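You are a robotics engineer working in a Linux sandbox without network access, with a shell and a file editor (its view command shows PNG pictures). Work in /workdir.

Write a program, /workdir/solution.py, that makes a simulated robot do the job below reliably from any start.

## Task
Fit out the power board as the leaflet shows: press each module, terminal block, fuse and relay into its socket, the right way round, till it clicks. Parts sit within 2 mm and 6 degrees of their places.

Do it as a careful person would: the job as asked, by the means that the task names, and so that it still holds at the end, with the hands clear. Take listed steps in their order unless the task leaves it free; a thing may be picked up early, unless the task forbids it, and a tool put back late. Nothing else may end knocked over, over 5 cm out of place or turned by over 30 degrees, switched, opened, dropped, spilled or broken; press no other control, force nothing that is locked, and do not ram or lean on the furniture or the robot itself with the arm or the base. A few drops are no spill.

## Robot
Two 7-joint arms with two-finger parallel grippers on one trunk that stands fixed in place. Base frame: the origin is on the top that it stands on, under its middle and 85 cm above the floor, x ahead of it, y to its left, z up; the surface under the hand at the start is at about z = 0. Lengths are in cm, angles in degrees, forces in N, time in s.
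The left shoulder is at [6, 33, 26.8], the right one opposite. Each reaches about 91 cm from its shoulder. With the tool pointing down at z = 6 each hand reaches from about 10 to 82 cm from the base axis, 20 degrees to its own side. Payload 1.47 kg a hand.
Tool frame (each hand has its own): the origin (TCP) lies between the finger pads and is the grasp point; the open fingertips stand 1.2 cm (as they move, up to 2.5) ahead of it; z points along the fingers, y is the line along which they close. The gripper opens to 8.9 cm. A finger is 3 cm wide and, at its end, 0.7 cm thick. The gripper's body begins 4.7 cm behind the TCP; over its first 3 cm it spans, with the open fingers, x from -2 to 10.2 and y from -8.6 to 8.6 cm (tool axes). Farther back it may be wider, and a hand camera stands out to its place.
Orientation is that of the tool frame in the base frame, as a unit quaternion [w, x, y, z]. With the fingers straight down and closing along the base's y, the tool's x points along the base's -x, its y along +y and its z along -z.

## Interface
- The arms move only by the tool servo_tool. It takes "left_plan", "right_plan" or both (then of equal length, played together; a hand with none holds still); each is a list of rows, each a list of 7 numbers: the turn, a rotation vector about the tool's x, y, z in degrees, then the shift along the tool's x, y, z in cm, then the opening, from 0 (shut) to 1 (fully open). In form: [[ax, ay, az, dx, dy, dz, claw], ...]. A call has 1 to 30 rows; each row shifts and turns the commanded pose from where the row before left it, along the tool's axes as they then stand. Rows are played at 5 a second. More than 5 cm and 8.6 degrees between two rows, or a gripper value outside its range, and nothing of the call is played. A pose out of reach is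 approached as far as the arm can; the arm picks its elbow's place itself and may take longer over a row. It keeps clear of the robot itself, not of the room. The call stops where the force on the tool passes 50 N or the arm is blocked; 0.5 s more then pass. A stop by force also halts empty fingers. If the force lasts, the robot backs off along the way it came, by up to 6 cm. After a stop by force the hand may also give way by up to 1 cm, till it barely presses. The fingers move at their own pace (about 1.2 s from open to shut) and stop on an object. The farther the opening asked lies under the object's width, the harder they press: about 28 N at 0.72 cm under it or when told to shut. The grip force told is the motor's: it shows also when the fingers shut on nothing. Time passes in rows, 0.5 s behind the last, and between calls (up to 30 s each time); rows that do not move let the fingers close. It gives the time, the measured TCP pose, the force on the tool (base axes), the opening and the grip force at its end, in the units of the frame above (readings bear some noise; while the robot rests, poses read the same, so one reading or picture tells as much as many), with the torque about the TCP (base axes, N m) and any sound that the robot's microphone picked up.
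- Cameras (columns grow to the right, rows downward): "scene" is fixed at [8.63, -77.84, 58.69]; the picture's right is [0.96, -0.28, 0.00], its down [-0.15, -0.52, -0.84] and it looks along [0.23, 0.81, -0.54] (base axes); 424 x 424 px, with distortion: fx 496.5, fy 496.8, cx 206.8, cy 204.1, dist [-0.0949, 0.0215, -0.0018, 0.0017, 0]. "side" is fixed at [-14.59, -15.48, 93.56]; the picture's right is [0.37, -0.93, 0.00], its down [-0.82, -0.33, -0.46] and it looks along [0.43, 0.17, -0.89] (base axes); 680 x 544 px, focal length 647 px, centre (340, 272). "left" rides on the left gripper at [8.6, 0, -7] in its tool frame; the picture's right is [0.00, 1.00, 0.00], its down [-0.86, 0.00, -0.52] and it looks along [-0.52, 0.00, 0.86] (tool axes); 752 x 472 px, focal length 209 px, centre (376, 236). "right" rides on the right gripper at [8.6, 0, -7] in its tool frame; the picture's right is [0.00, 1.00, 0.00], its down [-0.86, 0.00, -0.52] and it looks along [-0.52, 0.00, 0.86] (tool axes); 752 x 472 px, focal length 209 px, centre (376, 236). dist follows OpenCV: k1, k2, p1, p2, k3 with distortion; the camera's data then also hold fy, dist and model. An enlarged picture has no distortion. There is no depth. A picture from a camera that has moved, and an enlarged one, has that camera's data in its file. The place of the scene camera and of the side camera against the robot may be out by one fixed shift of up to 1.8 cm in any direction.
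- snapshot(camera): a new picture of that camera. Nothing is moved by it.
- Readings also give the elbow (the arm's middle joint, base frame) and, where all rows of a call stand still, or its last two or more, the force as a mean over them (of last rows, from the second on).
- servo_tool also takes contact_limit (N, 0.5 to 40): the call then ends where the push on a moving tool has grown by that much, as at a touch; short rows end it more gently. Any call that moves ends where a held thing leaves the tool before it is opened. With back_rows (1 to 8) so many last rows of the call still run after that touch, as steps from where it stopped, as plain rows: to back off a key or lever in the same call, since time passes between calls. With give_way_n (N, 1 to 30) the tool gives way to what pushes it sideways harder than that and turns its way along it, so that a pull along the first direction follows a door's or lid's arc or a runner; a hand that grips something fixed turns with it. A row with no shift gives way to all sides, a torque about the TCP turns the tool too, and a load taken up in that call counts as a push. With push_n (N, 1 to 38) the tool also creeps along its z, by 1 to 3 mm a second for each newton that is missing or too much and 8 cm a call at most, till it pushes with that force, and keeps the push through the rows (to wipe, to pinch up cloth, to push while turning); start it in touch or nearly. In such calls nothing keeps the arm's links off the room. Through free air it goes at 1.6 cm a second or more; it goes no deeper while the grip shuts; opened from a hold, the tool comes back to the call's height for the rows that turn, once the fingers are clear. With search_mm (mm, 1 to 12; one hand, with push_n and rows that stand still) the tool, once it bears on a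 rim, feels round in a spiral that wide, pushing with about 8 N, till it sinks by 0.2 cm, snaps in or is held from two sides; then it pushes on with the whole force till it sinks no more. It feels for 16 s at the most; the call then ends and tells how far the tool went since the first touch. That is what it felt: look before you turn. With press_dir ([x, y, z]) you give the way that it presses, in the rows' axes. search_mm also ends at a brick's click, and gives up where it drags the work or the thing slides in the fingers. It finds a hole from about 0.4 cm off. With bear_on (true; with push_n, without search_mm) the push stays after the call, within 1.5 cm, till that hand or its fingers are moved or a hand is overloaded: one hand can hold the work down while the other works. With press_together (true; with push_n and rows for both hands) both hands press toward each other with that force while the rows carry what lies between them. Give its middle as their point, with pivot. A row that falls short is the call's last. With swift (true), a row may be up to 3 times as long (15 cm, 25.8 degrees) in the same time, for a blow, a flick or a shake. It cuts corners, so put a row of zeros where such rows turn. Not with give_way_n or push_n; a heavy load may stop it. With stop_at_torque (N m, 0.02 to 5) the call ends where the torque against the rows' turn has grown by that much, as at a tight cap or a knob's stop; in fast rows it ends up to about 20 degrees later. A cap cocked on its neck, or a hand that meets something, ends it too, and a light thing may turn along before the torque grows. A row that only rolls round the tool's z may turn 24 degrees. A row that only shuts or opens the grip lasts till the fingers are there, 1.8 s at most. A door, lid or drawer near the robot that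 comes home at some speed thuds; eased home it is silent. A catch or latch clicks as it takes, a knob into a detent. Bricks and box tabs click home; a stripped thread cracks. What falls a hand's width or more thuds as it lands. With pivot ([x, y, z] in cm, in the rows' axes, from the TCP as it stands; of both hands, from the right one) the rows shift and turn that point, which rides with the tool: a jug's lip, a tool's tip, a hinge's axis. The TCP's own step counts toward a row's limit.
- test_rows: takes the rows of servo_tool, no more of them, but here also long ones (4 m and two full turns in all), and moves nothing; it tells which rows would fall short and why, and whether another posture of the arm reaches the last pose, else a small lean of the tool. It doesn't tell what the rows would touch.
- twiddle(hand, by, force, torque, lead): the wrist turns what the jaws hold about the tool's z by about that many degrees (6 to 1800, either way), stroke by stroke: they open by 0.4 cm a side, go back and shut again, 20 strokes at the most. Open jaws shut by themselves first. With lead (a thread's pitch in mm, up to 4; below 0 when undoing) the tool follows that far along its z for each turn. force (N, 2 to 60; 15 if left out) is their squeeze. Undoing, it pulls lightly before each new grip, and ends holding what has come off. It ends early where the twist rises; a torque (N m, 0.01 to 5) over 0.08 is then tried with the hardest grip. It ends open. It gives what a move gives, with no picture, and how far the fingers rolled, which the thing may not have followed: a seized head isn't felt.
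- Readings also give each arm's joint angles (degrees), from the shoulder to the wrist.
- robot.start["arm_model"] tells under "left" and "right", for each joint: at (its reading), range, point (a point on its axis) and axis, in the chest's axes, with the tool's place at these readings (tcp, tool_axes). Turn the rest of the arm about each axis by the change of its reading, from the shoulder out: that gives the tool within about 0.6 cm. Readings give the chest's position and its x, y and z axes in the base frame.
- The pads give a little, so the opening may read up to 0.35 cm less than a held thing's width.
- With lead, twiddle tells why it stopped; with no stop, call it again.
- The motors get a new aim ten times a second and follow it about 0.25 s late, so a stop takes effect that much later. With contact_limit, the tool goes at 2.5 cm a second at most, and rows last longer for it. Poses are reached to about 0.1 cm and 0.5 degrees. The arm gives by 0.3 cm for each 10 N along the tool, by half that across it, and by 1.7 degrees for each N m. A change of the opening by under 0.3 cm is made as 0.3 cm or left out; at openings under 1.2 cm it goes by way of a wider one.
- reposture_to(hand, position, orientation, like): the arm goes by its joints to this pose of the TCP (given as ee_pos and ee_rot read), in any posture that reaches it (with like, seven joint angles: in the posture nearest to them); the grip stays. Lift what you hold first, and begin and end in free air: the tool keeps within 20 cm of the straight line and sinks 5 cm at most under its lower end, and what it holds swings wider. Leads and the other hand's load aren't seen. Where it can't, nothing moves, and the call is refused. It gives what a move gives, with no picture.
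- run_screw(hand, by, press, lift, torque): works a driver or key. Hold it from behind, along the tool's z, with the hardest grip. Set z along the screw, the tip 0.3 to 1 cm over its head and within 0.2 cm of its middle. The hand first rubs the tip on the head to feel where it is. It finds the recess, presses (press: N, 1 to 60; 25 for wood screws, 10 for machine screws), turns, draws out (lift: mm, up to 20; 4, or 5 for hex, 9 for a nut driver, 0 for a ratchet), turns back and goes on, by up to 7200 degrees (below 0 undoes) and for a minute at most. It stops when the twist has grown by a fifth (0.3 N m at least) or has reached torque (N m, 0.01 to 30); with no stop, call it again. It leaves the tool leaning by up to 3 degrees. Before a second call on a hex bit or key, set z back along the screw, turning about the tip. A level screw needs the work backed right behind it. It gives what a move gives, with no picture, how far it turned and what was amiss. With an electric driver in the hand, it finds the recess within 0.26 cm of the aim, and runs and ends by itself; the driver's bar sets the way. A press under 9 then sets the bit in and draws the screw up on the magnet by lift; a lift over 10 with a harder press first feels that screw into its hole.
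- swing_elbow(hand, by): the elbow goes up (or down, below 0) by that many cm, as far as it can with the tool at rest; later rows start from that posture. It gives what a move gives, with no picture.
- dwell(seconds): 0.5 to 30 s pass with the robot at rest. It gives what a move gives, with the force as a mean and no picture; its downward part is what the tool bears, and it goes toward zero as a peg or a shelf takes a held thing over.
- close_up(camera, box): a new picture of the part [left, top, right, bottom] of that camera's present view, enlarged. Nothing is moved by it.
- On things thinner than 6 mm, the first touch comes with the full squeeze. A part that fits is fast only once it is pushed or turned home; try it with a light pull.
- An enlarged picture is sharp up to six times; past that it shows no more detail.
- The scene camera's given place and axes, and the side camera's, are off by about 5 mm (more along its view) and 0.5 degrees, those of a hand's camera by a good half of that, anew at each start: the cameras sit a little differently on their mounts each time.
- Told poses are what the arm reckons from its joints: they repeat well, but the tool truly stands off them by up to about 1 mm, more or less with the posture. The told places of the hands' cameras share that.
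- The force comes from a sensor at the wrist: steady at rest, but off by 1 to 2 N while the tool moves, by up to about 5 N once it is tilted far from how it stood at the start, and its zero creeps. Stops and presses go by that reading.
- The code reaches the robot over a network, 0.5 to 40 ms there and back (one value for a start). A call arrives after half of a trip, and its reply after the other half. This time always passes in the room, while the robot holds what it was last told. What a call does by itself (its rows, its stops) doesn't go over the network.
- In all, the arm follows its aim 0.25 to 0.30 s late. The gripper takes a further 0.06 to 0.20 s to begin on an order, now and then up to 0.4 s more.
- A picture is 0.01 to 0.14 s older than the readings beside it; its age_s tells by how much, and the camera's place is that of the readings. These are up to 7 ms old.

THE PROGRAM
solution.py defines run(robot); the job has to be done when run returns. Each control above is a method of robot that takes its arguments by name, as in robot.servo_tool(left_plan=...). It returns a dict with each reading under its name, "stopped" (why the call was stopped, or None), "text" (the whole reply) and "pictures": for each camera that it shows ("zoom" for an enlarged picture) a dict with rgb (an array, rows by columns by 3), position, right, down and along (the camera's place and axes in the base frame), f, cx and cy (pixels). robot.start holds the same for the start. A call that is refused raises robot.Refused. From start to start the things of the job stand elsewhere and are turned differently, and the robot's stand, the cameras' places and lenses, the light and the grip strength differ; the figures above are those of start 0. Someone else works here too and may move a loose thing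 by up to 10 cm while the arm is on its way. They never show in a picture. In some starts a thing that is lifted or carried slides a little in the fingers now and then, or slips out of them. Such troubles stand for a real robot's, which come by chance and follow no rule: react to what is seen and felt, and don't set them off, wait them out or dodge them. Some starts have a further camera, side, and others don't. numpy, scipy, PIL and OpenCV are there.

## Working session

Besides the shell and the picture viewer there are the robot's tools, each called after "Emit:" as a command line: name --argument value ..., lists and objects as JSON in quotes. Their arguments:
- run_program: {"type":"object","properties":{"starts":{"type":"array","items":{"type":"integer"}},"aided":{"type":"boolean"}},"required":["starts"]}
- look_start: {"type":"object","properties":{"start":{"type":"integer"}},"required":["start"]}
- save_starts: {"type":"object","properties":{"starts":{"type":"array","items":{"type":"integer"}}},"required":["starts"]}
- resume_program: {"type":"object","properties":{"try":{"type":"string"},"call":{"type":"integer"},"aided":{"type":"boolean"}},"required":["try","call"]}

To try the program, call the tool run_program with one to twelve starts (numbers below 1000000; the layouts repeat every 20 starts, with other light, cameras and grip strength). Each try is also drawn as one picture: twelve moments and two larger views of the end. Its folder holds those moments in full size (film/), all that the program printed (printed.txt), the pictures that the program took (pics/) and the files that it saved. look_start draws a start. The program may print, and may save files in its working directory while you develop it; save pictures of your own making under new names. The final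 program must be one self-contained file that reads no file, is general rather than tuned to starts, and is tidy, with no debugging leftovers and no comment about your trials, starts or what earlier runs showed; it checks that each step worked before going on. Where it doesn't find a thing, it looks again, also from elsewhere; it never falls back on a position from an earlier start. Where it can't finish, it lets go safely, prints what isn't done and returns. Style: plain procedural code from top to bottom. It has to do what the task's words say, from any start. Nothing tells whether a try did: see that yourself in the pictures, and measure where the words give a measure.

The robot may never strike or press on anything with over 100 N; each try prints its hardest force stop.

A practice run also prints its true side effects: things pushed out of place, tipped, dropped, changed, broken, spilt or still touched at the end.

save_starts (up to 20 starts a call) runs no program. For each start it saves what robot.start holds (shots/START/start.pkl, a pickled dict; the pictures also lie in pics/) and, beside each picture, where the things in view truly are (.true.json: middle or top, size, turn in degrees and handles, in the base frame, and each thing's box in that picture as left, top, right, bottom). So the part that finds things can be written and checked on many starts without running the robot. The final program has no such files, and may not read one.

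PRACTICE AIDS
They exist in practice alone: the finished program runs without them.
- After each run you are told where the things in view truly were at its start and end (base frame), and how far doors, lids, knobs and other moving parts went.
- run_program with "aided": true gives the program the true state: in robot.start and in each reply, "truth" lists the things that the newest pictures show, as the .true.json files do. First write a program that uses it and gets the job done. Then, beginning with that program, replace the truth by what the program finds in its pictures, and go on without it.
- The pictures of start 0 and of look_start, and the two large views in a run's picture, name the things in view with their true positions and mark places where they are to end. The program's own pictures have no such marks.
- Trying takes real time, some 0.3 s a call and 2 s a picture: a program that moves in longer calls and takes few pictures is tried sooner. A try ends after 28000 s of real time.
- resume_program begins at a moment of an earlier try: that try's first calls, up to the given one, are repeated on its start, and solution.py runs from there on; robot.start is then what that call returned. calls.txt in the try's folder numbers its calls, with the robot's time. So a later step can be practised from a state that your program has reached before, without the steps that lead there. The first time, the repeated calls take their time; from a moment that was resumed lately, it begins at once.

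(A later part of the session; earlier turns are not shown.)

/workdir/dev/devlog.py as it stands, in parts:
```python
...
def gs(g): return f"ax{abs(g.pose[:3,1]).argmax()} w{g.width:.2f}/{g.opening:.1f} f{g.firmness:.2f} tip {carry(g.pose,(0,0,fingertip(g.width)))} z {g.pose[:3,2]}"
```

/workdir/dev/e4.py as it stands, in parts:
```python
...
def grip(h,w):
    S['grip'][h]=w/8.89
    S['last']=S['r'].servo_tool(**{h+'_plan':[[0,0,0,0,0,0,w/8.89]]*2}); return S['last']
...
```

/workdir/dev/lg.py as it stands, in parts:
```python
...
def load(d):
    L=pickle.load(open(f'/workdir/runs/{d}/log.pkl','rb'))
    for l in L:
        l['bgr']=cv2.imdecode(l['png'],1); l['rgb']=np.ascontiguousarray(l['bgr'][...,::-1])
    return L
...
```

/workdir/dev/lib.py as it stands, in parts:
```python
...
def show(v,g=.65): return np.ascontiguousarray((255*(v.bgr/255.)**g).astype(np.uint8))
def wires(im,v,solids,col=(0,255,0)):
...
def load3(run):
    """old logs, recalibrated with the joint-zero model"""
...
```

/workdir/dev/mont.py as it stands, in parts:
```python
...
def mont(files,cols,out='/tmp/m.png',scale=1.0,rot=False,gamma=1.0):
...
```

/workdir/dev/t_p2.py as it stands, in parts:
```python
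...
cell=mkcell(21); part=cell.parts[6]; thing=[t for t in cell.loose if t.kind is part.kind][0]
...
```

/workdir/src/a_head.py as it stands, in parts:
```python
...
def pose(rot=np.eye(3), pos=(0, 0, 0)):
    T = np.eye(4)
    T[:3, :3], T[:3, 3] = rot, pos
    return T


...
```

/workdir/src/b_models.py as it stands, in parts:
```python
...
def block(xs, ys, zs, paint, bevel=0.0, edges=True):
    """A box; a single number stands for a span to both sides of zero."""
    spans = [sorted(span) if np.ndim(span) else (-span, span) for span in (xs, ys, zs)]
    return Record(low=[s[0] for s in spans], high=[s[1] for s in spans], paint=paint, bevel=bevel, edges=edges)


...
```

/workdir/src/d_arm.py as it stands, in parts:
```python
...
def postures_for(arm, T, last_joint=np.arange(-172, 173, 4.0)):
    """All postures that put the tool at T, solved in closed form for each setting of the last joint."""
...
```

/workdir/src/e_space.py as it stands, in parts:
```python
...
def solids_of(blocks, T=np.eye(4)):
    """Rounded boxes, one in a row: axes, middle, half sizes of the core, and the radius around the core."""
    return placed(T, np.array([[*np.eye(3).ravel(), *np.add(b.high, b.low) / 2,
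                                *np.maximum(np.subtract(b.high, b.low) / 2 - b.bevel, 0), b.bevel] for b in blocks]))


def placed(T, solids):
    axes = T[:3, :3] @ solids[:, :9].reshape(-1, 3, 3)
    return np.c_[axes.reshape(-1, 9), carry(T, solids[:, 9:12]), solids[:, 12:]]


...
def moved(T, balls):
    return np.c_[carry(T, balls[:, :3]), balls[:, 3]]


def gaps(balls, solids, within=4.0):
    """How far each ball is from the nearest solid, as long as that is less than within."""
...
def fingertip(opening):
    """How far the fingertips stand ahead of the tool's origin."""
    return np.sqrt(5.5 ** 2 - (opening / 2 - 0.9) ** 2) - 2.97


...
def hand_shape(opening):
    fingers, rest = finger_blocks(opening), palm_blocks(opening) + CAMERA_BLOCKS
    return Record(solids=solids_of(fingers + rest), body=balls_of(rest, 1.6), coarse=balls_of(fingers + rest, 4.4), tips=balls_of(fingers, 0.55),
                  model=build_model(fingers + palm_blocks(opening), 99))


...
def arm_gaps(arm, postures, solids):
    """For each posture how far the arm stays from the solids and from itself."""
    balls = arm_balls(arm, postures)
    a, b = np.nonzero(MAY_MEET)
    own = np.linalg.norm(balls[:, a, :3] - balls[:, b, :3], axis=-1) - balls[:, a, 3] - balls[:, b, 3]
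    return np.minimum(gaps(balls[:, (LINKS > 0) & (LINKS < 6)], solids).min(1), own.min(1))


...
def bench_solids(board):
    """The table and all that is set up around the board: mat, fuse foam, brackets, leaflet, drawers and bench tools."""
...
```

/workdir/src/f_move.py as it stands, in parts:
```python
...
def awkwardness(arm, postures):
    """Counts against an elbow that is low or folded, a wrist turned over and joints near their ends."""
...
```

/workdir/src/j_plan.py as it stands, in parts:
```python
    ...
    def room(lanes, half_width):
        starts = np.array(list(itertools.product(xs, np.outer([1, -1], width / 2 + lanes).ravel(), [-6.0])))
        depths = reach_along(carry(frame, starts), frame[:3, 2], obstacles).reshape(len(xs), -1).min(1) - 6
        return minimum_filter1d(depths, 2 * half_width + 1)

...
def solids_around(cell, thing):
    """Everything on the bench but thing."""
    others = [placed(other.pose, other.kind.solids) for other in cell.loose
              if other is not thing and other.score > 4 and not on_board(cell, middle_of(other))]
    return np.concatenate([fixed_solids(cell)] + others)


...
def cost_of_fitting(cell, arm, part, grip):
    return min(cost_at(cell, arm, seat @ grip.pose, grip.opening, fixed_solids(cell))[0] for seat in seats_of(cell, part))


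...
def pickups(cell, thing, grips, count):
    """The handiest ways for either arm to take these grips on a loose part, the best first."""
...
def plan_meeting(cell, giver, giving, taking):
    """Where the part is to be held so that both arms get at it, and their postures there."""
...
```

```bash
cd /workdir && cat src/j_plan.py src/k_handle.py src/l_fit.py; cat dev/x3.py dev/devlog.py
```

```text
# ---------------------------------------------------------------- choosing grips

LEANS = (0, 3, -3, 8, -8, 15, -15, 25, -25, 35, -35, 45, -45)


def reach_along(origins, direction, solids):
    """How far parallel rays get before they meet one of the solids."""
    axes, half = solids[:, :9].reshape(-1, 3, 3), solids[:, 12:15] + solids[:, 15:]
    local = (origins @ axes.transpose(1, 0, 2).reshape(3, -1)).reshape(len(origins), -1, 3) - np.einsum("nj,njk->nk", solids[:, 9:12], axes)
    slope = direction @ axes
    slope = np.where(abs(slope) < 1e-9, 1e-9, slope)
    a, b = (-half - local) / slope, (half - local) / slope
    near, far = np.minimum(a, b).max(-1), np.maximum(a, b).min(-1)
    return np.where((near <= far) & (far > 0), near, np.inf).min(1)


def grips_along(kind, handle, frame, obstacles, play):
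    """The best grips on a handle with the tool turned as frame, in the part's frame. Each goes as deep as the obstacles allow."""
    low, high = np.array(handle.low), np.array(handle.high)
    closing = abs(frame[:3, 1]) > 0.5
    width = (high - low)[closing][0]
    spans = [[0.0] if shut else np.linspace(-0.5, 0.5, 17)[1::2] * size for shut, size in zip(closing, high - low)]
    face = np.array(list(itertools.product(*spans))) @ frame[:3, :3]
    frame = pose(frame[:3, :3], (low + high) / 2)
    xs = np.arange(-50, 51) * 0.1

    def room(lanes, half_width):
        starts = np.array(list(itertools.product(xs, np.outer([1, -1], width / 2 + lanes).ravel(), [-6.0])))
        depths = reach_along(carry(frame, starts), frame[:3, 2], obstacles).reshape(len(xs), -1).min(1) - 6
        return minimum_filter1d(depths, 2 * half_width + 1)

    limit = np.minimum(room(np.linspace(0.08, play + 0.82, 6), 16), room(np.linspace(play + 1, play + 1.5, 3), 10) + 0.55)
    tips = np.minimum(limit, min(face[:, 2].max() + 0.5, face[:, 2].min() + 2.0))
    inside = np.minimum(tips[:, None] - 0.1 - face[:, 2], 1.5 - abs(face[:, 0] - xs[:, None]))
    hold = np.clip(inside / 0.4, 0, 1).mean(1) * np.prod((high - low)[~closing])
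    firmness = hold / (hold + 0.12) - 0.01 * abs(xs) - 0.05 * (play < 0.5)
    best = [k for k in np.argsort(-firmness) if firmness[k] > 0.07]
    best = best[:1] + [k for k in best if abs(k - best[0]) > 5][:1]
    return [Record(pose=frame @ shift(xs[k], 0, tips[k] - fingertip(width)), width=width, opening=max(width + 2 * play, 1.3),
                   firmness=firmness[k], at_limit=tips[k] == limit[k]) for k in best]


def grips_on(kind, toward, obstacles, leans, handles):
    """Grips that come from about the direction toward; all in the part's frame."""
    obstacles = np.concatenate([obstacles, kind.solids])
    close = [gaps(np.array([[*kind.middle, 0]]), solid[None], 9)[0] < 7 and solid[15] < 2 for solid in obstacles]
    found = []
    for (axis, handle), lean in itertools.product(handles, leans):
        closing = np.eye(3)[axis]
        if abs(toward @ closing) < 0.7:
            approach = unit(toward - toward @ closing * closing)
            frame = pose(np.array([np.cross(closing, approach), closing, approach]).T) @ turn(y=lean)
            for play in (0.6, 0.25):
                found += grips_along(kind, handle, frame, obstacles[close], play)
    found += [Record(**{**vars(grip), "pose": grip.pose @ turn(z=180)}) for grip in found]
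    return sorted(found, key=lambda grip: -grip.firmness + 0.1 * (1 - grip.pose[:3, 2] @ toward))


def fixed_solids(cell):
    return np.concatenate([cell.bench] + [placed(cell.board @ part.seat, part.kind.solids) for part in cell.parts if part.fitted])


def solids_around(cell, thing):
    """Everything on the bench but thing."""
    others = [placed(other.pose, other.kind.solids) for other in cell.loose
              if other is not thing and other.score > 4 and not on_board(cell, middle_of(other))]
    return np.concatenate([fixed_solids(cell)] + others)


def backed_off(T):
    """The place on the tool's line of approach where it is clear of all that lies on the bench."""
    return T @ shift(z=-7.5 / max(-T[2, 2], 0.6))


def cost_at(cell, arm, T, opening, solids):
    """How awkward it is for an arm to bring its hand in to T, and the posture that it does it in."""
    shape, limits = hand_shape(round(opening, 1)), np.concatenate([solids, cell.stand])
    postures = postures_for(arm, T)
    postures = postures[awkwardness(arm, postures) < 9]
    if not len(postures):
        return np.inf, None
    room = min(gaps(moved(T @ shift(z=-back), shape.body), limits).min() for back in (0, 4, 8))
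    if room < 0.4 or gaps(moved(T, shape.tips), cell.stand).min() < 0.3:
        return np.inf, None
    clearance = arm_gaps(arm, postures, limits)
    costs = awkwardness(arm, postures) + np.where(clearance > TRAVEL_GAP, 0.6 * (4 - clearance), np.inf)
    return costs.min() + 1.5 * max(0, 2 - room), postures[costs.argmin()]


def seats_of(cell, part):
    """The poses in which a part sits right: a fuse goes in either way round."""
    return [cell.board @ part.seat @ turn(z=yaw) for yaw in ((0, 180) if part.kind.either_way else (0,))]


def cost_of_fitting(cell, arm, part, grip):
    return min(cost_at(cell, arm, seat @ grip.pose, grip.opening, fixed_solids(cell))[0] for seat in seats_of(cell, part))


def socket_solids(cell, part):
    """What the fingers meet around a part's socket, in the part's frame."""
    return placed(inverse(cell.board @ part.seat @ shift(z=part.kind.proud - 0.1)), fixed_solids(cell))


def pickups(cell, thing, grips, count):
    """The handiest ways for either arm to take these grips on a loose part, the best first."""
    solids, found = solids_around(cell, thing), []
    for grip in grips[:150]:
        T = thing.pose @ grip.pose
        if len(found) < count and T[2, 2] < -0.6:
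            for arm in cell.arms:
                cost, posture = cost_at(cell, arm, T, grip.opening, solids)
                if cost < np.inf:
                    found.append(Record(arm=arm, grip=grip, posture=posture, cost=cost - 30 * grip.firmness + 4 * (1 + T[2, 2])))
    return sorted(found, key=lambda pickup: pickup.cost)


def plan_direct(cell, part, thing):
    """One hand takes the part so that it can also put it in."""
    obstacles = np.concatenate([placed(inverse(thing.pose), solids_around(cell, thing)), socket_solids(cell, part)])
    grips = grips_on(part.kind, np.array([0, 0, -1.0]), obstacles, (0, 10, -10, 20, -20, 30, -30), part.kind.handles)
    for grip in grips:
        grip.firmness -= 1.5 * (1 + grip.pose[2, 2])
    options = pickups(cell, thing, sorted([grip for grip in grips if grip.firmness > 0.25], key=lambda grip: -grip.firmness), 16)
    for option in options:
        option.cost += cost_of_fitting(cell, option.arm, part, option.grip)
    return min((option for option in options if option.cost < np.inf), key=lambda option: option.cost, default=None)


def taking_grips(cell, part):
    """The grips with which the second hand takes a part over."""
    below = solids_of([block(9, 9, (-9, part.kind.cut), None)])
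    grips = grips_on(part.kind, np.array([0, 0, -1.0]), np.concatenate([socket_solids(cell, part), below]), (0,), part.kind.handles)
    return [grip for grip in grips if grip.firmness > max(0.4, grips[0].firmness - 0.2) and abs(grip.pose[:2, 3]).max() < 0.1
            and grip.opening > grip.width + 1]


def finger_space(grip, margin):
    """The room that the fingers need to come in to a grip and to close, in the part's frame."""
    tip = fingertip(grip.width)
    return solids_of([block(1.6 + margin, (side * grip.width / 2, side * (grip.opening / 2 + 1.4 + margin)), (tip - 9, tip + margin), None)
                      for side in (1, -1)], grip.pose)


def plan_meeting(cell, giver, giving, taking):
    """Where the part is to be held so that both arms get at it, and their postures there."""
    taker, arms, grips = giver.other, (giver, giver.other), (giving, taking)
    shapes = [hand_shape(round(grip.opening, 1)) for grip in grips]
    if min(gaps(moved(grips[k].pose, shapes[k].body), placed(grips[1 - k].pose, shapes[1 - k].solids)).min() for k in (0, 1)) < 0.4:
        return None
    across = unit(taking.pose[:3, 2] - giving.pose[:3, 2]) * giver.side
    up = -taking.pose[:3, 2] - giving.pose[:3, 2] + [1e-3, 2e-3, 0]
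    up = unit(up - up @ across * across)
    level = pose(np.array([np.cross(across, up), across, up]))
    solids, options = surroundings(cell, giver, False), []
    for _ in range(250):
        place = cell.random.uniform((18, -22, 8), (40, 22, 26))
        T = shift(*place) @ turn(z=cell.random.uniform(-50, 50)) @ turn(*cell.random.uniform(-1, 1, 2) * (30, 45)) @ level
        if min(gaps(moved(T @ grip.pose, shape.coarse), solids).min() for grip, shape in zip(grips, shapes)) > 2:
            costs = [awkwardness(arm, postures_for(arm, T @ grip.pose @ shift(z=-3))).min(initial=99) for arm, grip in zip(arms, grips)]
            options.append((sum(costs) + 0.15 * place[2] + 1.5 * on_board(cell, place), T))
    for cost, T in sorted(options, key=lambda option: option[0])[:8]:
        first, _ = free_postures(giver, T @ giving.pose, solids, np.zeros(7))
        if len(first):
            first = first[awkwardness(giver, first).argmin()]
            both = np.concatenate([solids, arm_solids(giver, first, giving.opening)])
            second = [free_postures(taker, T @ taking.pose @ shift(z=-back), both, np.zeros(7))[0] for back in (0, 7)]
            if cost < 22 and all(map(len, second)):
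                return Record(pose=T, cost=cost, postures=(first, second[0][awkwardness(taker, second[0]).argmin()]))
    return None


def plan_handover(cell, part, thing):
    """One hand takes the part by its lower half, and the other takes it from there the right way up."""
    around, down, options = placed(inverse(thing.pose), solids_around(cell, thing)), -thing.pose[2, :3], []
    for taking in taking_grips(cell, part):
        grips = grips_on(part.kind, down, np.concatenate([around, finger_space(taking, 0.1)]), LEANS, part.kind.handles)
        for option in pickups(cell, thing, grips, 12):
            spread = np.degrees(np.arccos(np.clip(option.grip.pose[:3, 2] @ taking.pose[:3, 2], -1, 1)))
            option.cost += cost_of_fitting(cell, option.arm.other, part, taking) - 15 * taking.firmness + 0.08 * max(0, spread - 100)
            option.taking = taking
            options.append(option)
    planned = []
    for option in sorted(options, key=lambda option: option.cost)[:14]:
        option.meeting = option.cost < np.inf and len(planned) < 4 and plan_meeting(cell, option.arm, option.grip, option.taking)
        planned += [option] if option.meeting else []
    return min(planned, key=lambda option: option.cost + option.meeting.cost, default=None)


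# ---------------------------------------------------------------- picking up and passing from hand to hand

def move(cell, arm, goal, step=4.0, **options):
    stopped = glide(cell, arm, goal, step, **options)
    if stopped:
        raise Setback(f"the {arm.name} hand was stopped: {stopped}")


def held(cell, arm):
    return tool(cell, arm) @ arm.load.in_hand


def view_of(cell, arm, kind, T, covers=()):
    """A close picture of the part at T, taken at rest."""
    settle(cell)
    view = bench_view(cell, arm, carry(T, kind.middle), kind.radius + 0.8)
    view.blockers += covers
    return view


def hand_cover(cell, arm):
    return hand_shape(round(arm.opening, 1)).model, tool(cell, arm)


def close_in(cell, arm, kind, T, grip, covers=()):
    """Looks at the part, comes closer, looks again, and lines the open fingers up just short of it. Returns its pose."""
    views = []
    short = fingertip(grip.width) - carry(inverse(grip.pose), kind.corners)[:, 2].min() + 0.5
    for back in (short + 0.5, short):
        views.append(view_of(cell, arm, kind, T, covers))
        T, support = track(cell, kind, views, T, (0.2, 0.2, 0.2, 0, 0, 0))
        if support < 0.3:
            raise Setback(f"the {kind.name} is no longer where it was")
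        move(cell, arm, T @ grip.pose @ shift(z=-back), 1.5, contact_limit=8)
    return T


def grasp(cell, arm, kind, T, grip):
    """Slides the fingers over the part and shuts them. A grip that reaches down to the bench goes by touch."""
    goal = T @ grip.pose
    tips = carry(goal, [(x, y * grip.opening / 2, fingertip(grip.width)) for x in (-1.6, 1.6) for y in (-1, 1)])
    by_touch = (tips[:, 2] - ground(cell, tips)).min() < 0.08
    stopped = glide(cell, arm, goal @ shift(z=-0.25 * by_touch), 0.3, contact_limit=3)
    if by_touch and not stopped:
        glide(cell, arm, goal @ shift(z=0.2), 0.05, contact_limit=2)
    if carry(inverse(goal), tool(cell, arm)[:3, 3])[2] < -0.3:
        raise Setback(f"the fingers met something on their way to the {kind.name}")
    set_fingers(cell, arm, 0 if grip.width < 1.2 else grip.width - 0.75)
    in_hand = inverse(tool(cell, arm)) @ T
    arm.load = Record(kind=kind, grip=grip, in_hand=between_pads(in_hand, grip))
    check_width(cell, arm)


def between_pads(in_hand, grip):
    """The part's pose in the hand once the pads have squared and centred it."""
    planned = inverse(grip.pose)
    off = in_hand @ grip.pose
    return shift(off[0, 3], 0, off[2, 3]) @ turn(y=turn_vector(off[:3, :3])[1]) @ planned


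def check_width(cell, arm):
    width = float(reading(cell, arm, "opening"))
    if not max(arm.load.grip.width - 0.42, 0.05) < width < arm.load.grip.width + 0.15:
        raise Setback(f"the {arm.load.kind.name} is not squarely between the fingers")


def check_hold(cell, arm):
    """Looks how the part sits in the hand."""
    check_width(cell, arm)
    load, T = arm.load, tool(cell, arm)
    view = view_of(cell, arm, load.kind, T @ load.in_hand)
    seen, support = track(cell, load.kind, [view], view.tool @ load.in_hand, (0.08, 0.04, 0.15, 0.5, 3, 0.5), T[:3, :3])
    if support < 0.3:
        raise Setback(f"the {load.kind.name} has shifted in the fingers")
    load.in_hand = inverse(view.tool) @ seen
    return view


def pick_up(cell, thing, pickup):
    arm, grip = pickup.arm, pickup.grip
    park(cell, arm.other)
    set_fingers(cell, arm, grip.opening)
    if not visit(cell, arm, [backed_off(thing.pose @ grip.pose)], pickup.posture):
        raise Setback(f"the {arm.name} arm finds no way to the {thing.kind.name}")
    cell.loose = [other for other in cell.loose if other is not thing]
    grasp(cell, arm, thing.kind, close_in(cell, arm, thing.kind, thing.pose, grip), grip)
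    lifted = shift(z=1.2) @ tool(cell, arm)
    move(cell, arm, lifted, 0.6)
    move(cell, arm, backed_off(lifted), 2.5)
    check_hold(cell, arm)


def hand_over(cell, giver, plan):
    """The other hand takes the part with the grip that it is put in with."""
    taker, kind, taking, meeting = giver.other, giver.load.kind, plan.taking, plan.meeting
    set_fingers(cell, taker, taking.opening)
    if not visit(cell, giver, [meeting.pose @ inverse(giver.load.in_hand)], meeting.postures[0]):
        raise Setback(f"the {giver.name} arm finds no way to meet the other")
    first = check_hold(cell, giver)
    if not visit(cell, taker, [held(cell, giver) @ taking.pose @ shift(z=-7)], meeting.postures[1]):
        raise Setback(f"the {taker.name} arm finds no way to meet the other")
    covers = [hand_cover(cell, giver)]
    second = view_of(cell, taker, kind, held(cell, giver), covers)
    seen, _ = track(cell, kind, [second], held(cell, giver), (0.15, 0.15, 0.15, 0, 0, 0))
    second.eye = shift(*held(cell, giver)[:3, 3] - seen[:3, 3]) @ second.eye
    turned, _ = fit_pose(kind.model, held(cell, giver), [first, second], (0.03, 0.03, 0.03, 2, 2, 2), (0.08, 0.05, 0.03, 0.015))
    T = close_in(cell, taker, kind, shift(*seen[:3, 3] - held(cell, giver)[:3, 3]) @ turned, taking, covers)
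    grasp(cell, taker, kind, T, taking)
    set_fingers(cell, giver, giver.load.grip.opening)
    giver.load = None
    move(cell, giver, tool(cell, giver) @ shift(z=-2.5), 1.0, contact_limit=8)
    move(cell, giver, tool(cell, giver) @ shift(z=-4.5))
    check_hold(cell, taker)
    park(cell, giver)


# ---------------------------------------------------------------- putting a part in

def board_nearby(cell, arm, part):
    """The board's pose as this arm has it in its present posture."""
    view = look(cell, arm, carry(cell.board, part.seat[:3, 3]), 6.5)
    view.blockers += [(other.kind.model, cell.board @ other.seat) for other in cell.parts if other.fitted]
    view.blockers += [(part.kind.model, held(cell, arm) if arm.load else cell.board @ part.seat)]
    board, support = fit_pose(BOARD, cell.board, [view], (0.1, 0.1, 0.1, 0.05, 0.05, 0.1), (0.25, 0.15, 0.1, 0.06, 0.03), cell.board @ part.seat)
    return board if support > 0.3 else cell.board


def line_up(cell, arm, part):
    """Brings the held part to just above its socket. Returns the seat's pose."""
    seats, pins = seats_of(cell, part), -part.kind.low[2]
    if not visit(cell, arm, [shift(z=6.5) @ seat @ inverse(arm.load.in_hand) for seat in seats]):
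        raise Setback(f"the {arm.name} arm finds no way to the {part.kind.name}'s socket")
    on_its_board = inverse(cell.board) @ min(seats, key=lambda seat: apart(seat, held(cell, arm))[1])
    check_hold(cell, arm)
    move(cell, arm, shift(z=pins + 1.5) @ cell.board @ on_its_board @ inverse(arm.load.in_hand), 2.0, contact_limit=8)
    check_hold(cell, arm)
    seat = board_nearby(cell, arm, part) @ on_its_board
    move(cell, arm, shift(z=pins + 0.25) @ seat @ inverse(arm.load.in_hand), 0.5, contact_limit=4)
    return seat
def rel(cell,arm,seat):
    D=inverse(seat)@held(cell,arm); return np.r_[D[:3,3],turn_vector(D[:3,:3])]
def x_insert(cell,arm,part):
    seat=line_up(cell,arm,part); kind=part.kind
    note('  lined',rel(cell,arm,seat),'board shift',(seat[:3,3]-(cell.board@part.seat)[:3,3]))
    G=lambda z: shift(z=z)@seat@inverse(arm.load.in_hand)
    glide(cell,arm,G(kind.proud),0.1,contact_limit=3); note('  touch',rel(cell,arm,seat))
    z=rel(cell,arm,seat)[2]
    if z>-kind.low[2]-0.2:
        cell.now=cell.robot.servo_tool(**{arm.name+'_plan':[[0,0,0,0,0,0,arm.asked/WIDEST]]*3},push_n=8,search_mm=3); note('  searched',rel(cell,arm,seat))
    if not kind.proud:
      for k in range(12):
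        cell.now=cell.robot.servo_tool(**{arm.name+'_plan':[[0,0,0,0,0,0.1,arm.asked/WIDEST],[0,0,0,0,0,0,arm.asked/WIDEST],[0,0,0,0,0,0,arm.asked/WIDEST]]}); note('  step',rel(cell,arm,seat))
        if abs(reading(cell,arm,'wrist_force')[2])>28: break
    view_of(cell,arm,kind,seat)
    set_fingers(cell,arm,arm.load.grip.opening); arm.load=None
    glide(cell,arm,shift(z=3)@tool(cell,arm),1)
    T,s=track(cell,kind,[view_of(cell,arm,kind,seat)],seat,(.03,.03,.3,2,2,1)); D=inverse(seat)@T; note('  after',D[:3,3],turn_vector(D[:3,:3]))
    if kind.proud:
        set_fingers(cell,arm,0); R=tool(cell,arm); top=pose(R[:3,:3],carry(seat,(0,0,0.53)))@shift(z=-fingertip(0))
        glide(cell,arm,top@shift(z=-1),1); glide(cell,arm,top,0.1,contact_limit=3); note('  ptouch',(inverse(top)@tool(cell,arm))[:3,3])
        for k in range(14):
            cell.now=cell.robot.servo_tool(**{arm.name+'_plan':[[0,0,0,0,0,0.1,0],[0]*7,[0]*7]}); note('  pstep',(inverse(top)@tool(cell,arm))[:3,3])
            if abs(reading(cell,arm,'wrist_force')[2])>28: break
        glide(cell,arm,shift(z=3)@tool(cell,arm),1); set_fingers(cell,arm,3)
        T,s=track(cell,kind,[view_of(cell,arm,kind,seat)],seat,(.03,.03,.3,2,2,1)); D=inverse(seat)@T; note('  after',D[:3,3],turn_vector(D[:3,:3]))
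    glide(cell,arm,shift(z=4)@tool(cell,arm))
def run(robot):
    try:
        cell=set_up(robot); cell.parts=parts_list(); find_board(cell); calibrate(cell); note('board',cell.board[:3,3],[a.zero for a in cell.arms])
        for n,part in enumerate(cell.parts):
          for attempt in range(2):
            try:
                note('=====',part.kind.name); TAG[0]=part.kind.name
                thing=find(cell,part.kind,cell.board[1,3]+(-20 if n<4 else 20))
                if not thing: print('not found',part.kind.name); break
                plan=plan_direct(cell,part,thing) or plan_handover(cell,part,thing)
                if not plan: print('no plan',part.kind.name); break
                note('  plan',plan.arm.name,gs(plan.grip),'|',gs(plan.taking) if hasattr(plan,'taking') else '')
                arm=plan.arm; pick_up(cell,thing,plan)
                if hasattr(plan,'taking'): hand_over(cell,arm,plan); arm=arm.other
                x_insert(cell,arm,part); part.fitted=True; break
            except Setback as e:
                note('SETBACK',e); print(part.kind.name,str(e)[:90])
                for arm in cell.arms:
                    if arm.load: set_fingers(cell,arm,arm.load.grip.opening); arm.load=None
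                for arm in cell.arms: glide(cell,arm,tool(cell,arm)@shift(z=-8))
    finally: save_log()
import pickle,time,sys
np.set_printoptions(precision=2,suppress=True,linewidth=200)
LOG=[]; TAG=['']; DEV=open('dev.txt','w'); CELL=[None]
def note(*a): print(*a,file=DEV,flush=True)
def who(n=2,depth=3):
    out=[];f=sys._getframe(n)
    while f and len(out)<depth:
        if f.f_code.co_name not in('call','glide','move','look','_look','bench_view','view_of','wrapped','<genexpr>','<lambda>'): out.append(f.f_code.co_name)
        f=f.f_back
    return '<'.join(out)
class Spy:
    def __init__(s,real): s.real=real; s.start=real.start; s.Refused=real.Refused; s.n=0; s.last=None
    def __getattr__(s,name):
        def call(**k):
            s.n+=1
            try: r=getattr(s.real,name)(**k)
            except s.real.Refused as e: note('#',s.n,who(),name,'REFUSED',str(e)[:200],k.get('like')); raise
            s.last=r
            if name in('servo_tool','reposture_to'):
                h=k.get('hand') or ('left' if 'left_plan' in k else 'right'); opts={a:b for a,b in k.items() if 'plan' not in a and a not in('hand','position','orientation','like')}
                extra=' | '.join(l for l in r['text'].split('\n') if not l.startswith(('t:','left_','right_','chest')) and l.strip())
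                note(f"#{s.n} t{r['t']:.1f} {who()} {h[0]}",opts or '',np.array(r[h+'_ee_pos']),*(('q',np.round(r[h+'_joint angles']).astype(int)) if name[0]=='r' else ('F',np.array(r[h+'_wrist_force']),'w',r[h+'_opening'],'g',r[h+'_gripper_force'])),extra[:400],'STOP '+r['stopped'] if r['stopped'] and r['stopped'] not in extra else '')
            return r
        return call
_set_up=set_up
def set_up(robot):
    CELL[0]=_set_up(Spy(robot)); return CELL[0]
_look=look
def look(cell,arm,target,half):
    v=_look(cell,arm,target,half); r=cell.robot.last; p=r['pictures']['zoom']
    v.number=len(LOG)
    LOG.append(dict(tag=TAG[0],caller=who(1),call=cell.robot.n,hand=arm.name,t=cell.now['t'],png=cv2.imencode('.png',p['rgb'][...,::-1])[1],tool=v.tool,eye=v.eye,f=v.f,centre=v.centre,white=arm.white.copy(),opening=arm.opening,target=np.array(target),
        truth=r.get('truth'),mount=arm.mount.copy(),zero=arm.zero.copy(),board=cell.board,other=(tool(cell,arm.other),arm.other.opening,reading(cell,arm.other,'joint angles')),joints=reading(cell,arm,'joint angles'),fits=[],load=arm.load and (arm.load.kind.name,arm.load.in_hand.copy())))
    return v
_track=track
def track(cell,kind,views,T,spread,axes=np.eye(3)):
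    R,s=_track(cell,kind,views,T,spread,axes); A=views[-1].tool[:3,:3]
    note('   track',who(1,2),'v',[v.number for v in views],'sup %.2f'%s,'d(tool)',(carry(R,kind.middle)-carry(T,kind.middle))@A,turn_vector(R[:3,:3]@T[:3,:3].T)@A)
    for v in views: LOG[v.number]['fits'].append((kind.name,R,T))
    return R,s
_pose_in=pose_in
def pose_in(cell,kind,views,target,radius):
    r=_pose_in(cell,kind,views,target,radius)
    if len(views)>1 or r.score>3: note('   pose_in',kind.name,[v.number for v in views],middle_of(r),'tilt %.0f score %.1f merit %.2f lead %.1f'%(np.degrees(np.arccos(r.pose[2,2])),r.score,r.merit,r.lead))
    for v in views: LOG[v.number]['fits'].append((kind.name,r.pose,None))
    return r
def save_log(): pickle.dump(LOG,open('log.pkl','wb'))
def gs(g): return f"ax{abs(g.pose[:3,1]).argmax()} w{g.width:.2f}/{g.opening:.1f} f{g.firmness:.2f} tip {carry(g.pose,(0,0,fingertip(g.width)))} z {g.pose[:3,2]}"
```

```bash
cd /workdir && cat dev/lib.py dev/t_plan.py dev/t_p2.py dev/mont.py dev/sheet.py mk.sh dev/boards.py; ls /tmp/*.pkl; ls runs
```

```text
import sys,glob
for _f in sorted(glob.glob('/workdir/src/[a-y]_*.py')): exec(compile(open(_f).read(),_f,'exec'))
np.set_printoptions(precision=3,suppress=True,linewidth=200)
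def mkview(l,C=None,M=None):
    if C is None: C,M=l['position'],np.array([l['right'],l['down'],l['along']])
    M=Rotation.from_matrix(M).as_matrix()
    return Record(image=cv2.GaussianBlur(l['rgb'].astype(np.float32),(0,0),0.8),eye=pose(M.T,C),f=l['f'],centre=np.array([l['cx'],l['cy']])-0.5,blockers=[])
def draw(view,items,gamma=0.7,r=1,up=1):
    im=np.ascontiguousarray((255*(np.clip(view.image,0,255)/255)**gamma).astype(np.uint8)[...,::-1])
    if up!=1: im=cv2.resize(im,None,fx=up,fy=up,interpolation=cv2.INTER_CUBIC)
    for model,T in items:
        for p in outline(model,T,view).pixel: cv2.circle(im,tuple((((p+.5)*up-.5)*16).round().astype(int)),16*r,(255,0,255) ,-1,cv2.LINE_AA,4)
    return im
def crop(im,view,X,r,size=None,up=1):
    p,d=project(view,np.array([X],float));r=int(r*view.f/d[0]*up)
    M=np.float32([[1,0,r-p[0,0]*up],[0,1,r-p[0,1]*up]]);o=cv2.warpAffine(im,M,(2*r,2*r))
    return cv2.resize(o,(size,size),interpolation=cv2.INTER_AREA) if size else o
def load2(run):
    import pickle
    L=pickle.load(open(f'/workdir/runs/{run}/log.pkl','rb')); V=[]
    for k,l in enumerate(L):
        bgr=cv2.imdecode(l['png'],1)
        V.append(Record(**{**l,'bgr':bgr,'number':k},image=cv2.GaussianBlur(bgr[...,::-1].astype(np.float32),(0,0),0.8)/l['white'].astype(np.float32),blockers=[(hand_shape(round(l['opening'],1)).model,l['tool'])]))
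    return V
def show(v,g=.65): return np.ascontiguousarray((255*(v.bgr/255.)**g).astype(np.uint8))
def wires(im,v,solids,col=(0,255,0)):
    for r in solids:
        T=pose(r[:9].reshape(3,3),r[9:12]); h=r[12:15]+r[15]
        c=np.array(list(itertools.product(*zip(-h,h))),float)
        for i in range(8):
            for j in (1,2,4):
                if not i&j:
                    p,d=project(v,carry(T,np.linspace(c[i],c[i|j],30)))
                    for k in range(29):
                        if min(d[k],d[k+1])>2 and abs(p[k:k+2]).max()<5000: cv2.line(im,tuple(p[k].round().astype(int)),tuple(p[k+1].round().astype(int)),col,1,cv2.LINE_AA)
def load3(run):
    """old logs, recalibrated with the joint-zero model"""
    import pickle,os
    V=load2(run)
    if not hasattr(V[0],'bias'): return V
    cell=set_up(Record(start=pickle.load(open('/workdir/shots/0/start.pkl','rb')))); cell.board=V[-1].board
    for v in V: v.tool=shift(*v.bias)@v.tool
    f=f'/tmp/cal_{run}.pkl'
    if not os.path.exists(f):
        g=globals(); keep=g['board_sightings']
        g['board_sightings']=lambda cell,arm:[(v,fit_pose(BOARD,cell.board,[v],(1,1,1,2,2,2),(.8,.6,.5,.4,.3,.2,.12,.06,.03))[0]) for v in [v for v in V if v.tag=='calib' and v.hand==arm.name][1:]]
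        calibrate(cell); g['board_sightings']=keep
        pickle.dump((cell.board,{a.name:(a.mount,a.zero) for a in cell.arms}),open(f,'wb'))
    B,S=pickle.load(open(f,'rb'))
    for v in V:
        arm=cell.arms[v.hand=='left']; v.tool=true_tool(arm,v.tool,v.joints,S[v.hand][1]); v.eye=v.tool@S[v.hand][0]; v.board=B; v.blockers=[(v.blockers[0][0],v.tool)]
    return V
from lib import *
import pickle,time,sys
from multiprocessing import Pool
KN={k.name:k for k in KINDS}
def mkcell(k):
    cell=set_up(Record(start=pickle.load(open('/workdir/shots/0/start.pkl','rb')))); cell.board=pickle.load(open(f'/tmp/cal_009_start{k}.pkl','rb'))[0]; cell.bench=bench_solids(cell.board)
    cell.parts=parts_list(); cell.loose=[Record(kind=KN[t[:t.index('[')]],pose=T,score=9) for t,T in pickle.load(open(f'/tmp/poses{k}.pkl','rb')).items()]
    for t in cell.loose:
        c=carry(t.pose,t.kind.corners); a=(c[:,2]-ground(cell,c)).min(); t.pose=shift(z=-a*(abs(a)<.2))@t.pose
    return cell
def gs(g): return f"ax{abs(g.pose[:3,1]).argmax()} w{g.width:.2f}/{g.opening:.1f} f{g.firmness:.2f}"
def job(k):
    cell=mkcell(k); out=[]
    for part in cell.parts:
        th=[t for t in cell.loose if t.kind is part.kind][0]; t0=time.time()
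        p=plan_direct(cell,part,th); how='D'
        if not p: p=plan_handover(cell,part,th); how='H'
        s=f"{k} {part.kind.name[:8]:8} tilt{np.degrees(np.arccos(th.pose[2,2])):4.0f} {time.time()-t0:4.1f}s "
        if p: s+=f"{how} {p.arm.name[0]} {gs(p.grip)} lean{np.degrees(np.arccos(-(th.pose@p.grip.pose)[2,2])):3.0f} awk{awkwardness(p.arm,p.posture[None])[0]:.1f}"
        else: s+=f'NONE {middle_of(th)-cell.board[:3,3]}'
        if p and how=='H': s+=f" | {gs(p.taking)} meet {p.meeting.pose[:3,3].round(0)} c{p.meeting.cost:.1f}"
        if not p or how=='H' and 'blad' in part.kind.name: out.append(s)
        cell.loose=[t for t in cell.loose if t is not th]; part.fitted=True
    return out
if __name__=='__main__': print('\n'.join(sum(Pool(2).map(job,range(21,31)),[])))
from t_plan import *
cell=mkcell(21); part=cell.parts[6]; thing=[t for t in cell.loose if t.kind is part.kind][0]
print(thing.pose)
for tk in taking_grips(cell,part): print(gs(tk),carry(tk.pose,(0,0,fingertip(tk.width))))
around=placed(inverse(thing.pose), solids_around(cell, thing)); down=-thing.pose[2,:3]
for obs in (around,np.concatenate([around, finger_space(tk, 0.1)])):
    G=grips_on(part.kind,down,obs,LEANS,part.kind.handles); print(len(G))
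    for g in G[:6]: print(gs(g),carry(g.pose,(0,0,fingertip(g.width))),g.pose[:3,2])
import sys,cv2,numpy as np
def mont(files,cols,out='/tmp/m.png',scale=1.0,rot=False,gamma=1.0):
    ims=[cv2.imread(f) if isinstance(f,str) else f for f in files]
    ims=[cv2.resize(i,None,fx=scale,fy=scale,interpolation=cv2.INTER_AREA) for i in ims]
    if rot: ims=[i[::-1,::-1] for i in ims]
    H=max(i.shape[0] for i in ims);W=max(i.shape[1] for i in ims)
    rows=(len(ims)+cols-1)//cols
    M=np.zeros((rows*H,cols*W,3),np.uint8)
    for k,i in enumerate(ims): M[k//cols*H:k//cols*H+i.shape[0],k%cols*W:k%cols*W+i.shape[1]]=i
    if gamma!=1: M=(255*(M/255.)**gamma).astype(np.uint8)
    cv2.imwrite(out,M)
if __name__=='__main__':
    import argparse
    a=argparse.ArgumentParser();a.add_argument('f',nargs='+');a.add_argument('-c',type=int,default=2);a.add_argument('-s',type=float,default=1);a.add_argument('-r',action='store_true');a.add_argument('-g',type=float,default=1);a.add_argument('-o',default='/tmp/m.png')
    a=a.parse_args(); mont(a.f,a.c,a.o,a.s,a.r,a.g)
from lib import *
from mont import mont
import sys
ims=[]
for k in range(21,31):
    V=load2(f'009_start{k}')
    for name in sys.argv[2:]:
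      c=[crop(show(v,.8),v,v.target,float(sys.argv[1]),130) for v in V if v.tag.startswith(name)]
      ims+=(c+[c[0]*0]*3)[:3]
mont(ims,3*len(sys.argv[2:])*(2 if len(sys.argv)<5 else 1))
#!/bin/bash
# usage: mk.sh [dev files to append]
cd /workdir; cat src/[a-z]_*.py > solution.py; for f in "$@"; do echo >> solution.py; cat dev/$f >> solution.py; done; python3 -m py_compile solution.py && wc -l solution.py
BX={0: (27.8, -3), 1: (27.8, -3), 2: (27.8, -13), 3: (22.8, -3), 4: (22.8, -3), 5: (27.8, 2), 6: (27.8, -3), 7: (27.8, -3), 8: (27.8, -3), 9: (27.8, -3), 10: (27.8, -3), 11: (22.8, 2), 12: (27.8, 2), 13: (27.8, -13), 14: (27.8, -3), 15: (27.8, -3), 16: (27.8, -3), 17: (27.8, -13), 18: (22.8, -8), 19: (22.8, -8)}
/tmp/F.pkl
/tmp/cal_009_start21.pkl
/tmp/cal_009_start22.pkl
/tmp/cal_009_start23.pkl
/tmp/cal_009_start24.pkl
/tmp/cal_009_start25.pkl
/tmp/cal_009_start26.pkl
/tmp/cal_009_start27.pkl
/tmp/cal_009_start28.pkl
/tmp/cal_009_start29.pkl
/tmp/cal_009_start30.pkl
/tmp/poses21.pkl
/tmp/poses22.pkl
/tmp/poses23.pkl
/tmp/poses24.pkl
/tmp/poses25.pkl
/tmp/poses26.pkl
/tmp/poses27.pkl
/tmp/poses28.pkl
/tmp/poses29.pkl
/tmp/poses30.pkl
002_start3
003_start0
004_start2
005_start2
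006_start2
006_start22
007_start2
008_start0
008_start3
009_start21
009_start22
009_start23
009_start24
009_start25
009_start26
009_start27
009_start28
009_start29
009_start30
```

View /workdir/start0/pics/000_side.png

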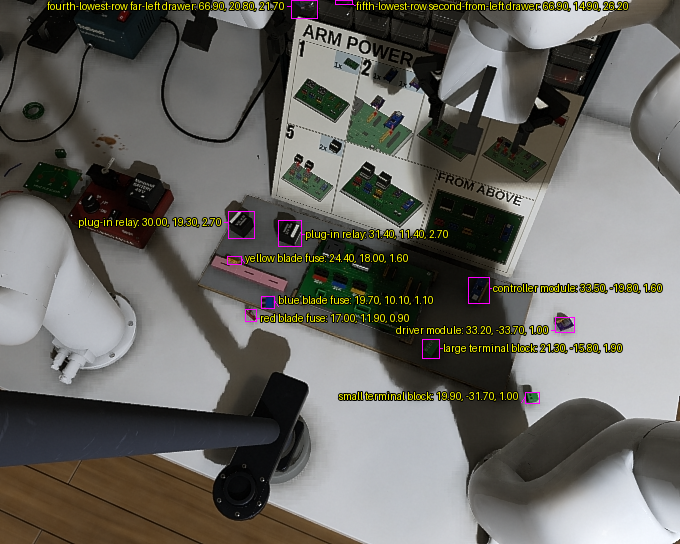

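```bash
cd /workdir && python3 - <<'E'
import re
p='src/j_plan.py'; s=open(p).read()
s=s.replace("xs = np.arange(-50, 51) * 0.1","xs = np.arange(-90, 91) * 0.05")
s=s.replace("room(np.linspace(0.08, play + 0.82, 6), 16), room(np.linspace(play + 1, play + 1.5, 3), 10) + 0.55)","room(np.linspace(0.08, play + 0.82, 6), 32), room(np.linspace(play + 1, play + 1.5, 3), 20) + 0.55)")
s=s.replace("abs(k - best[0]) > 5]","abs(k - best[0]) > 10]")
old=s[s.index("    tip = fingertip(grip.width)\n    return solids_of([block(1.6 + margin"):s.index("def plan_meeting")]
s=s.replace(old,'''    tip, blocks = max(fingertip(grip.width), fingertip(grip.opening)) + margin, []
    for side, (half, thick, back) in itertools.product((1, -1), ((1.6, 0.72, 0), (0.9, 1.4, 0.65))):
        blocks.append(block(half + margin, (side * grip.width / 2, side * (grip.opening / 2 + thick + margin)), (tip - 9, tip - back), None))
    return solids_of(blocks, grip.pose)


''')
open(p,'w').write(s)
E
cd dev && cat >> t_p2.py <<'E'
P=pickups(cell,thing,G,12); print(len(P))
for o in P[:6]:
    print(o.arm.name,o.cost,gs(o.grip),cost_of_fitting(cell,o.arm.other,part,tk))
    grips=(o.grip,tk); shapes=[hand_shape(round(g.opening,1)) for g in grips]
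    print([gaps(moved(grips[k].pose, shapes[k].body), placed(grips[1 - k].pose, shapes[1 - k].solids)).min() for k in (0,1)], plan_meeting(cell,o.arm,o.grip,tk) is not None)
E
export OMP_NUM_THREADS=1 OPENBLAS_NUM_THREADS=1; python3 t_p2.py
```

```text
[[-0.027 -0.886  0.463 24.818]
 [ 0.039 -0.464 -0.885 28.567]
 [ 0.999 -0.006  0.047  0.22 ]
 [ 0.     0.     0.     1.   ]]
ax0 w0.44/1.6 f0.78 [0.  0.  0.7]
ax0 w0.44/1.6 f0.78 [0.  0.  0.7]
94
ax1 w1.86/3.1 f0.60 [-0.224  0.     0.607] [-0.999  0.    -0.047]
ax1 w1.86/3.1 f0.60 [-0.224  0.     0.607] [-0.999  0.    -0.047]
ax1 w1.86/3.1 f0.60 [-0.198  0.     0.058] [-0.999  0.    -0.047]
ax1 w1.86/3.1 f0.60 [-0.198  0.     0.058] [-0.999  0.    -0.047]
ax1 w1.86/2.4 f0.56 [-0.226  0.     0.607] [-0.999  0.    -0.047]
ax1 w1.86/2.4 f0.56 [-0.226  0.     0.607] [-0.999  0.    -0.047]
10
ax1 w1.86/3.1 f0.20 [-0.141  0.    -1.141] [-0.999  0.    -0.047]
ax1 w1.86/3.1 f0.20 [-0.141  0.    -1.141] [-0.999  0.    -0.047]
ax1 w1.86/2.4 f0.15 [-0.143  0.    -1.141] [-0.999  0.    -0.047]
ax1 w1.86/2.4 f0.15 [-0.143  0.    -1.141] [-0.999  0.    -0.047]
ax1 w1.86/3.1 f0.13 [-0.052  0.    -1.247] [-0.995  0.    -0.1  ]
ax1 w1.86/3.1 f0.13 [-0.052  0.    -1.247] [-0.995  0.    -0.1  ]
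0
```

```bash
cd /workdir/dev && cat >> t_p2.py <<'E'
sol=solids_around(cell,thing)
for g in G[:4]:
    T=thing.pose@g.pose; shape=hand_shape(round(g.opening,1)); lim=np.concatenate([sol,cell.stand])
    print([ (k,round(gaps(moved(T,shape.body),lim[k:k+1]).min(),2)) for k in range(len(lim)) if gaps(moved(T,shape.body),lim[k:k+1]).min()<2])
    for arm in cell.arms:
        q=postures_for(arm,T); print(arm.name,len(q),awkwardness(arm,q).min(initial=99), arm_gaps(arm,q,lim).max() if len(q) else None)
E
export OMP_NUM_THREADS=1 OPENBLAS_NUM_THREADS=1; python3 t_p2.py | tail -12; cd ..; python3 - <<'E'
import json,glob
d=json.load(open('shots/1/pics/000_side.true.json')) if glob.glob('shots/1/pics/000_side.true.json') else None
print(glob.glob('shots/1/pics/*'))
print(json.dumps(d)[:3000])
E
```

```text
[(5, np.float64(-0.4))]
right 35 2.2060583836440406 3.389002803605372
left 72 13.132193428064477 3.389002803605372
[(5, np.float64(-0.4))]
right 35 2.2060583836440406 3.389002803605372
left 82 13.132193428064477 3.389002803605372
[(5, np.float64(-0.24))]
right 35 2.206299223251574 3.389002803605372
left 72 13.134165662932999 3.389002803605372
[(5, np.float64(-0.24))]
right 35 2.206299223251574 3.389002803605372
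left 82 13.134165662932999 3.389002803605372
['shots/1/pics/000_scene.png', 'shots/1/pics/000_left.json', 'shots/1/pics/000_left.png', 'shots/1/pics/000_side.true.json', 'shots/1/pics/000_scene.json', 'shots/1/pics/000_scene.true.json', 'shots/1/pics/000_right.true.json', 'shots/1/pics/000_right.png', 'shots/1/pics/000_left.true.json', 'shots/1/pics/000_side.json', 'shots/1/pics/000_right.json', 'shots/1/pics/000_side.png']
{"time_s": 0.0, "things": [{"name": "plug-in relay", "centre": [29.6, 14.4, 2.7], "size": [2.8, 2.8, 3.6], "yaw": -161.0, "tilt": 0, "foot_top_z": [0.9, 4.5], "box": [212, 296, 242, 326]}, {"name": "plug-in relay", "centre": [32.7, 9.5, 2.7], "size": [2.8, 2.8, 3.6], "yaw": -103.0, "tilt": 0, "foot_top_z": [0.9, 4.5], "box": [234, 263, 259, 291]}, {"name": "red blade fuse", "centre": [25.4, 17.1, 1.1], "size": [1.9, 0.5, 1.9], "yaw": -14.0, "tilt": 87, "foot_top_z": [0.8, 1.4], "box": [220, 340, 235, 356]}, {"name": "blue blade fuse", "centre": [23.0, 10.6, 2.2], "size": [1.9, 0.5, 1.9], "yaw": -90.0, "tilt": 0, "foot_top_z": [1.3, 3.1], "box": [267, 330, 281, 341]}, {"name": "yellow blade fuse", "centre": [25.0, 28.3, 0.2], "size": [1.9, 0.5, 1.9], "yaw": 28.0, "tilt": 87, "foot_top_z": [-0.1, 0.5], "box": [152, 386, 170, 403]}, {"name": "small terminal block", "centre": [16.9, -26.1, 0.6], "size": [1.1, 1.5, 2.0], "yaw": 30.0, "tilt": 90, "foot_top_z": [0.0, 1.1], "box": [493, 240, 509, 253]}, {"name": "large terminal block", "centre": [24.9, -15.8, 1.9], "size": [2.2, 1.5, 2.0], "yaw": -17.0, "tilt": 0, "foot_top_z": [0.9, 2.9], "box": [411, 227, 425, 245]}, {"name": "driver module", "centre": [34.4, -23.1, 1.9], "size": [1.6, 2.4, 2.0], "yaw": 19.0, "tilt": 0, "foot_top_z": [0.9, 2.9], "box": [412, 162, 428, 179]}, {"name": "controller module", "centre":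 [28.0, -19.2, 1.6], "size": [1.8, 4.2, 1.4], "yaw": -87.0, "tilt": 0, "foot_top_z": [0.9, 2.3], "box": [411, 199, 437, 225]}, {"name": "breadboard", "centre": [61.9, -3.0, 21.8], "size": [4.8, 3.5, 0.8], "yaw": -90.0, "tilt": 0, "foot_top_z": [21.3, 22.2], "box": [188, 5, 217, 19]}, {"name": "nuts drawer", "centre": [66.9, -14.9, 30.7], "handles": [[59.1, -14.9, 32.4]], "moves": "slides", "axis": [-1.0, 0.0, 0.0], "now": 0.0, "shut_open": [0.0, 11.8]}, {"name": "proto drawer", "centre": [66.8, -17.9, 35.0], "handles": [[59.1, -17.9, 37.0]], "moves": "slides", "axis": [-1.0, 0.0, 0.0], "now": 0.0, "shut_open": [0.0, 11.8]}, {"name": "power board leaflet", "centre": [48.1, -0.7, 13.3], "size": [42.0, 19.3, 26.5], "yaw": -90.0, "tilt": 0, "foot_top_z": [0.0, 26.5], "box": [104, 0, 397, 291]}, {"name": "fifth-lowest-row seventh-from-left drawer", "centre": [66.9, -14.9, 26.2], "handles": [[59.1, -14.9, 27.9]], "moves": "slides", "axis": [-1.0, 0.0, 0.0], "now": 0.0, "shut_open": [0.0, 11.8]}, {"name": "fifth-lowest-row sixth-from-left drawer", "centre": [66.9, -9.0, 26.2], "handles": [[59.1, -9.0, 27.9]], "moves": "slides", "axis": [-1.0, 0.0, 0.0], "now": 0.0, "shut_open": [0.0, 11.8]}, {"name": "motors drawer", "centre": [66.8, -20.9, 30.7], "handles": [[59.1, -20.9, 32.4]], "moves": "slides", "axis": [-1.0, 0.0, 0.0], "now": 0.0, "shut_open": [0.0, 11.8]}]}
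```

```bash
cd /workdir && python3 - <<'E'
import json,glob
seen={}
for k in range(20):
  for f in glob.glob(f'shots/{k}/pics/*.true.json'):
    for t in json.load(open(f))['things']:
        if 'drawer' in t['name'] or any(w in t['name'] for w in('fuse','relay','terminal','module')): continue
        import sys; sys.path.insert(0,'dev'); from boards import BX
        c=t.get('centre'); 
        seen.setdefault(t['name'],set()).add((round(c[0]-BX[k][0],0),round(c[1]-BX[k][1],0),tuple(t.get('size',())),tuple(t.get('foot_top_z',()))))
for n,v in seen.items(): print(n,len(v),list(v)[:3])
E
cd dev; python3 - <<'E'
from lib import *
from mont import mont
V=load3('009_start21')
vs=[v for v in V if v.hand=='left']
print([(v.number,v.tag) for v in vs])
E
```

```text
micro servo 2 [(35.0, 24.0, (3.2, 2.6, 1.2), (20.5, 21.7)), (38.0, 24.0, (3.2, 2.6, 1.2), (20.5, 21.7))]
breadboard 1 [(34.0, 0.0, (4.8, 3.5, 0.8), (21.3, 22.2))]
power board leaflet 2 [(20.0, 2.0, (42.0, 19.3, 26.5), (0.0, 26.5)), (20.0, 0.0, (42.0, 19.3, 26.5), (0.0, 26.5))]
battery holder 1 [(37.0, 22.0, (6.2, 5.7, 1.6), (14.6, 16.2))]
battery pack 1 [(1.0, 39.0, (4.4, 4.8, 3.0), (3.1, 6.1))]
thick tied wire coil 1 [(34.0, -12.0, (3.8, 3.8, 1.4), (21.2, 22.6))]
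small capacitor 1 [(39.0, 24.0, (1.6, 1.6, 2.2), (25.0, 27.2))]
motor driver board 1 [(37.0, 22.0, (4.4, 4.2, 1.1), (34.1, 35.1))]
[(24, 'calib'), (25, 'calib'), (26, 'calib'), (27, 'calib'), (28, 'calib'), (29, 'calib'), (30, 'calib'), (31, 'survey'), (32, 'survey'), (33, 'survey'), (34, 'survey'), (35, 'plug-in relay[29.6, 14.4, 2.7]'), (36, 'plug-in relay[29.6, 14.4, 2.7]'), (37, 'plug-in relay[29.6, 14.4, 2.7]'), (38, 'plug-in relay[32.7, 9.5, 2.7]'), (39, 'plug-in relay[32.7, 9.5, 2.7]'), (40, 'plug-in relay[32.7, 9.5, 2.7]'), (41, 'red blade fuse[25.4, 17.1, 1.1]'), (42, 'red blade fuse[25.4, 17.1, 1.1]'), (43, 'red blade fuse[25.4, 17.1, 1.1]'), (44, 'blue blade fuse[23.0, 10.6, 2.2]'), (45, 'blue blade fuse[23.0, 10.6, 2.2]'), (46, 'blue blade fuse[23.0, 10.6, 2.2]'), (47, 'yellow blade fuse[25.0, 28.3, 0.2]'), (48, 'yellow blade fuse[25.0, 28.3, 0.2]'), (49, 'yellow blade fuse[25.0, 28.3, 0.2]')]
```

```bash
cd /workdir/dev; python3 - <<'E'
from lib import *
from mont import mont
V=load3('009_start21')
ims=[]
for k in (33,34):
    v=V[k]; im=show(v); wires(im,v,bench_solids(v.board)[5:6]); ims.append(im)
mont(ims,2)
E
```

```text
(no output)
```

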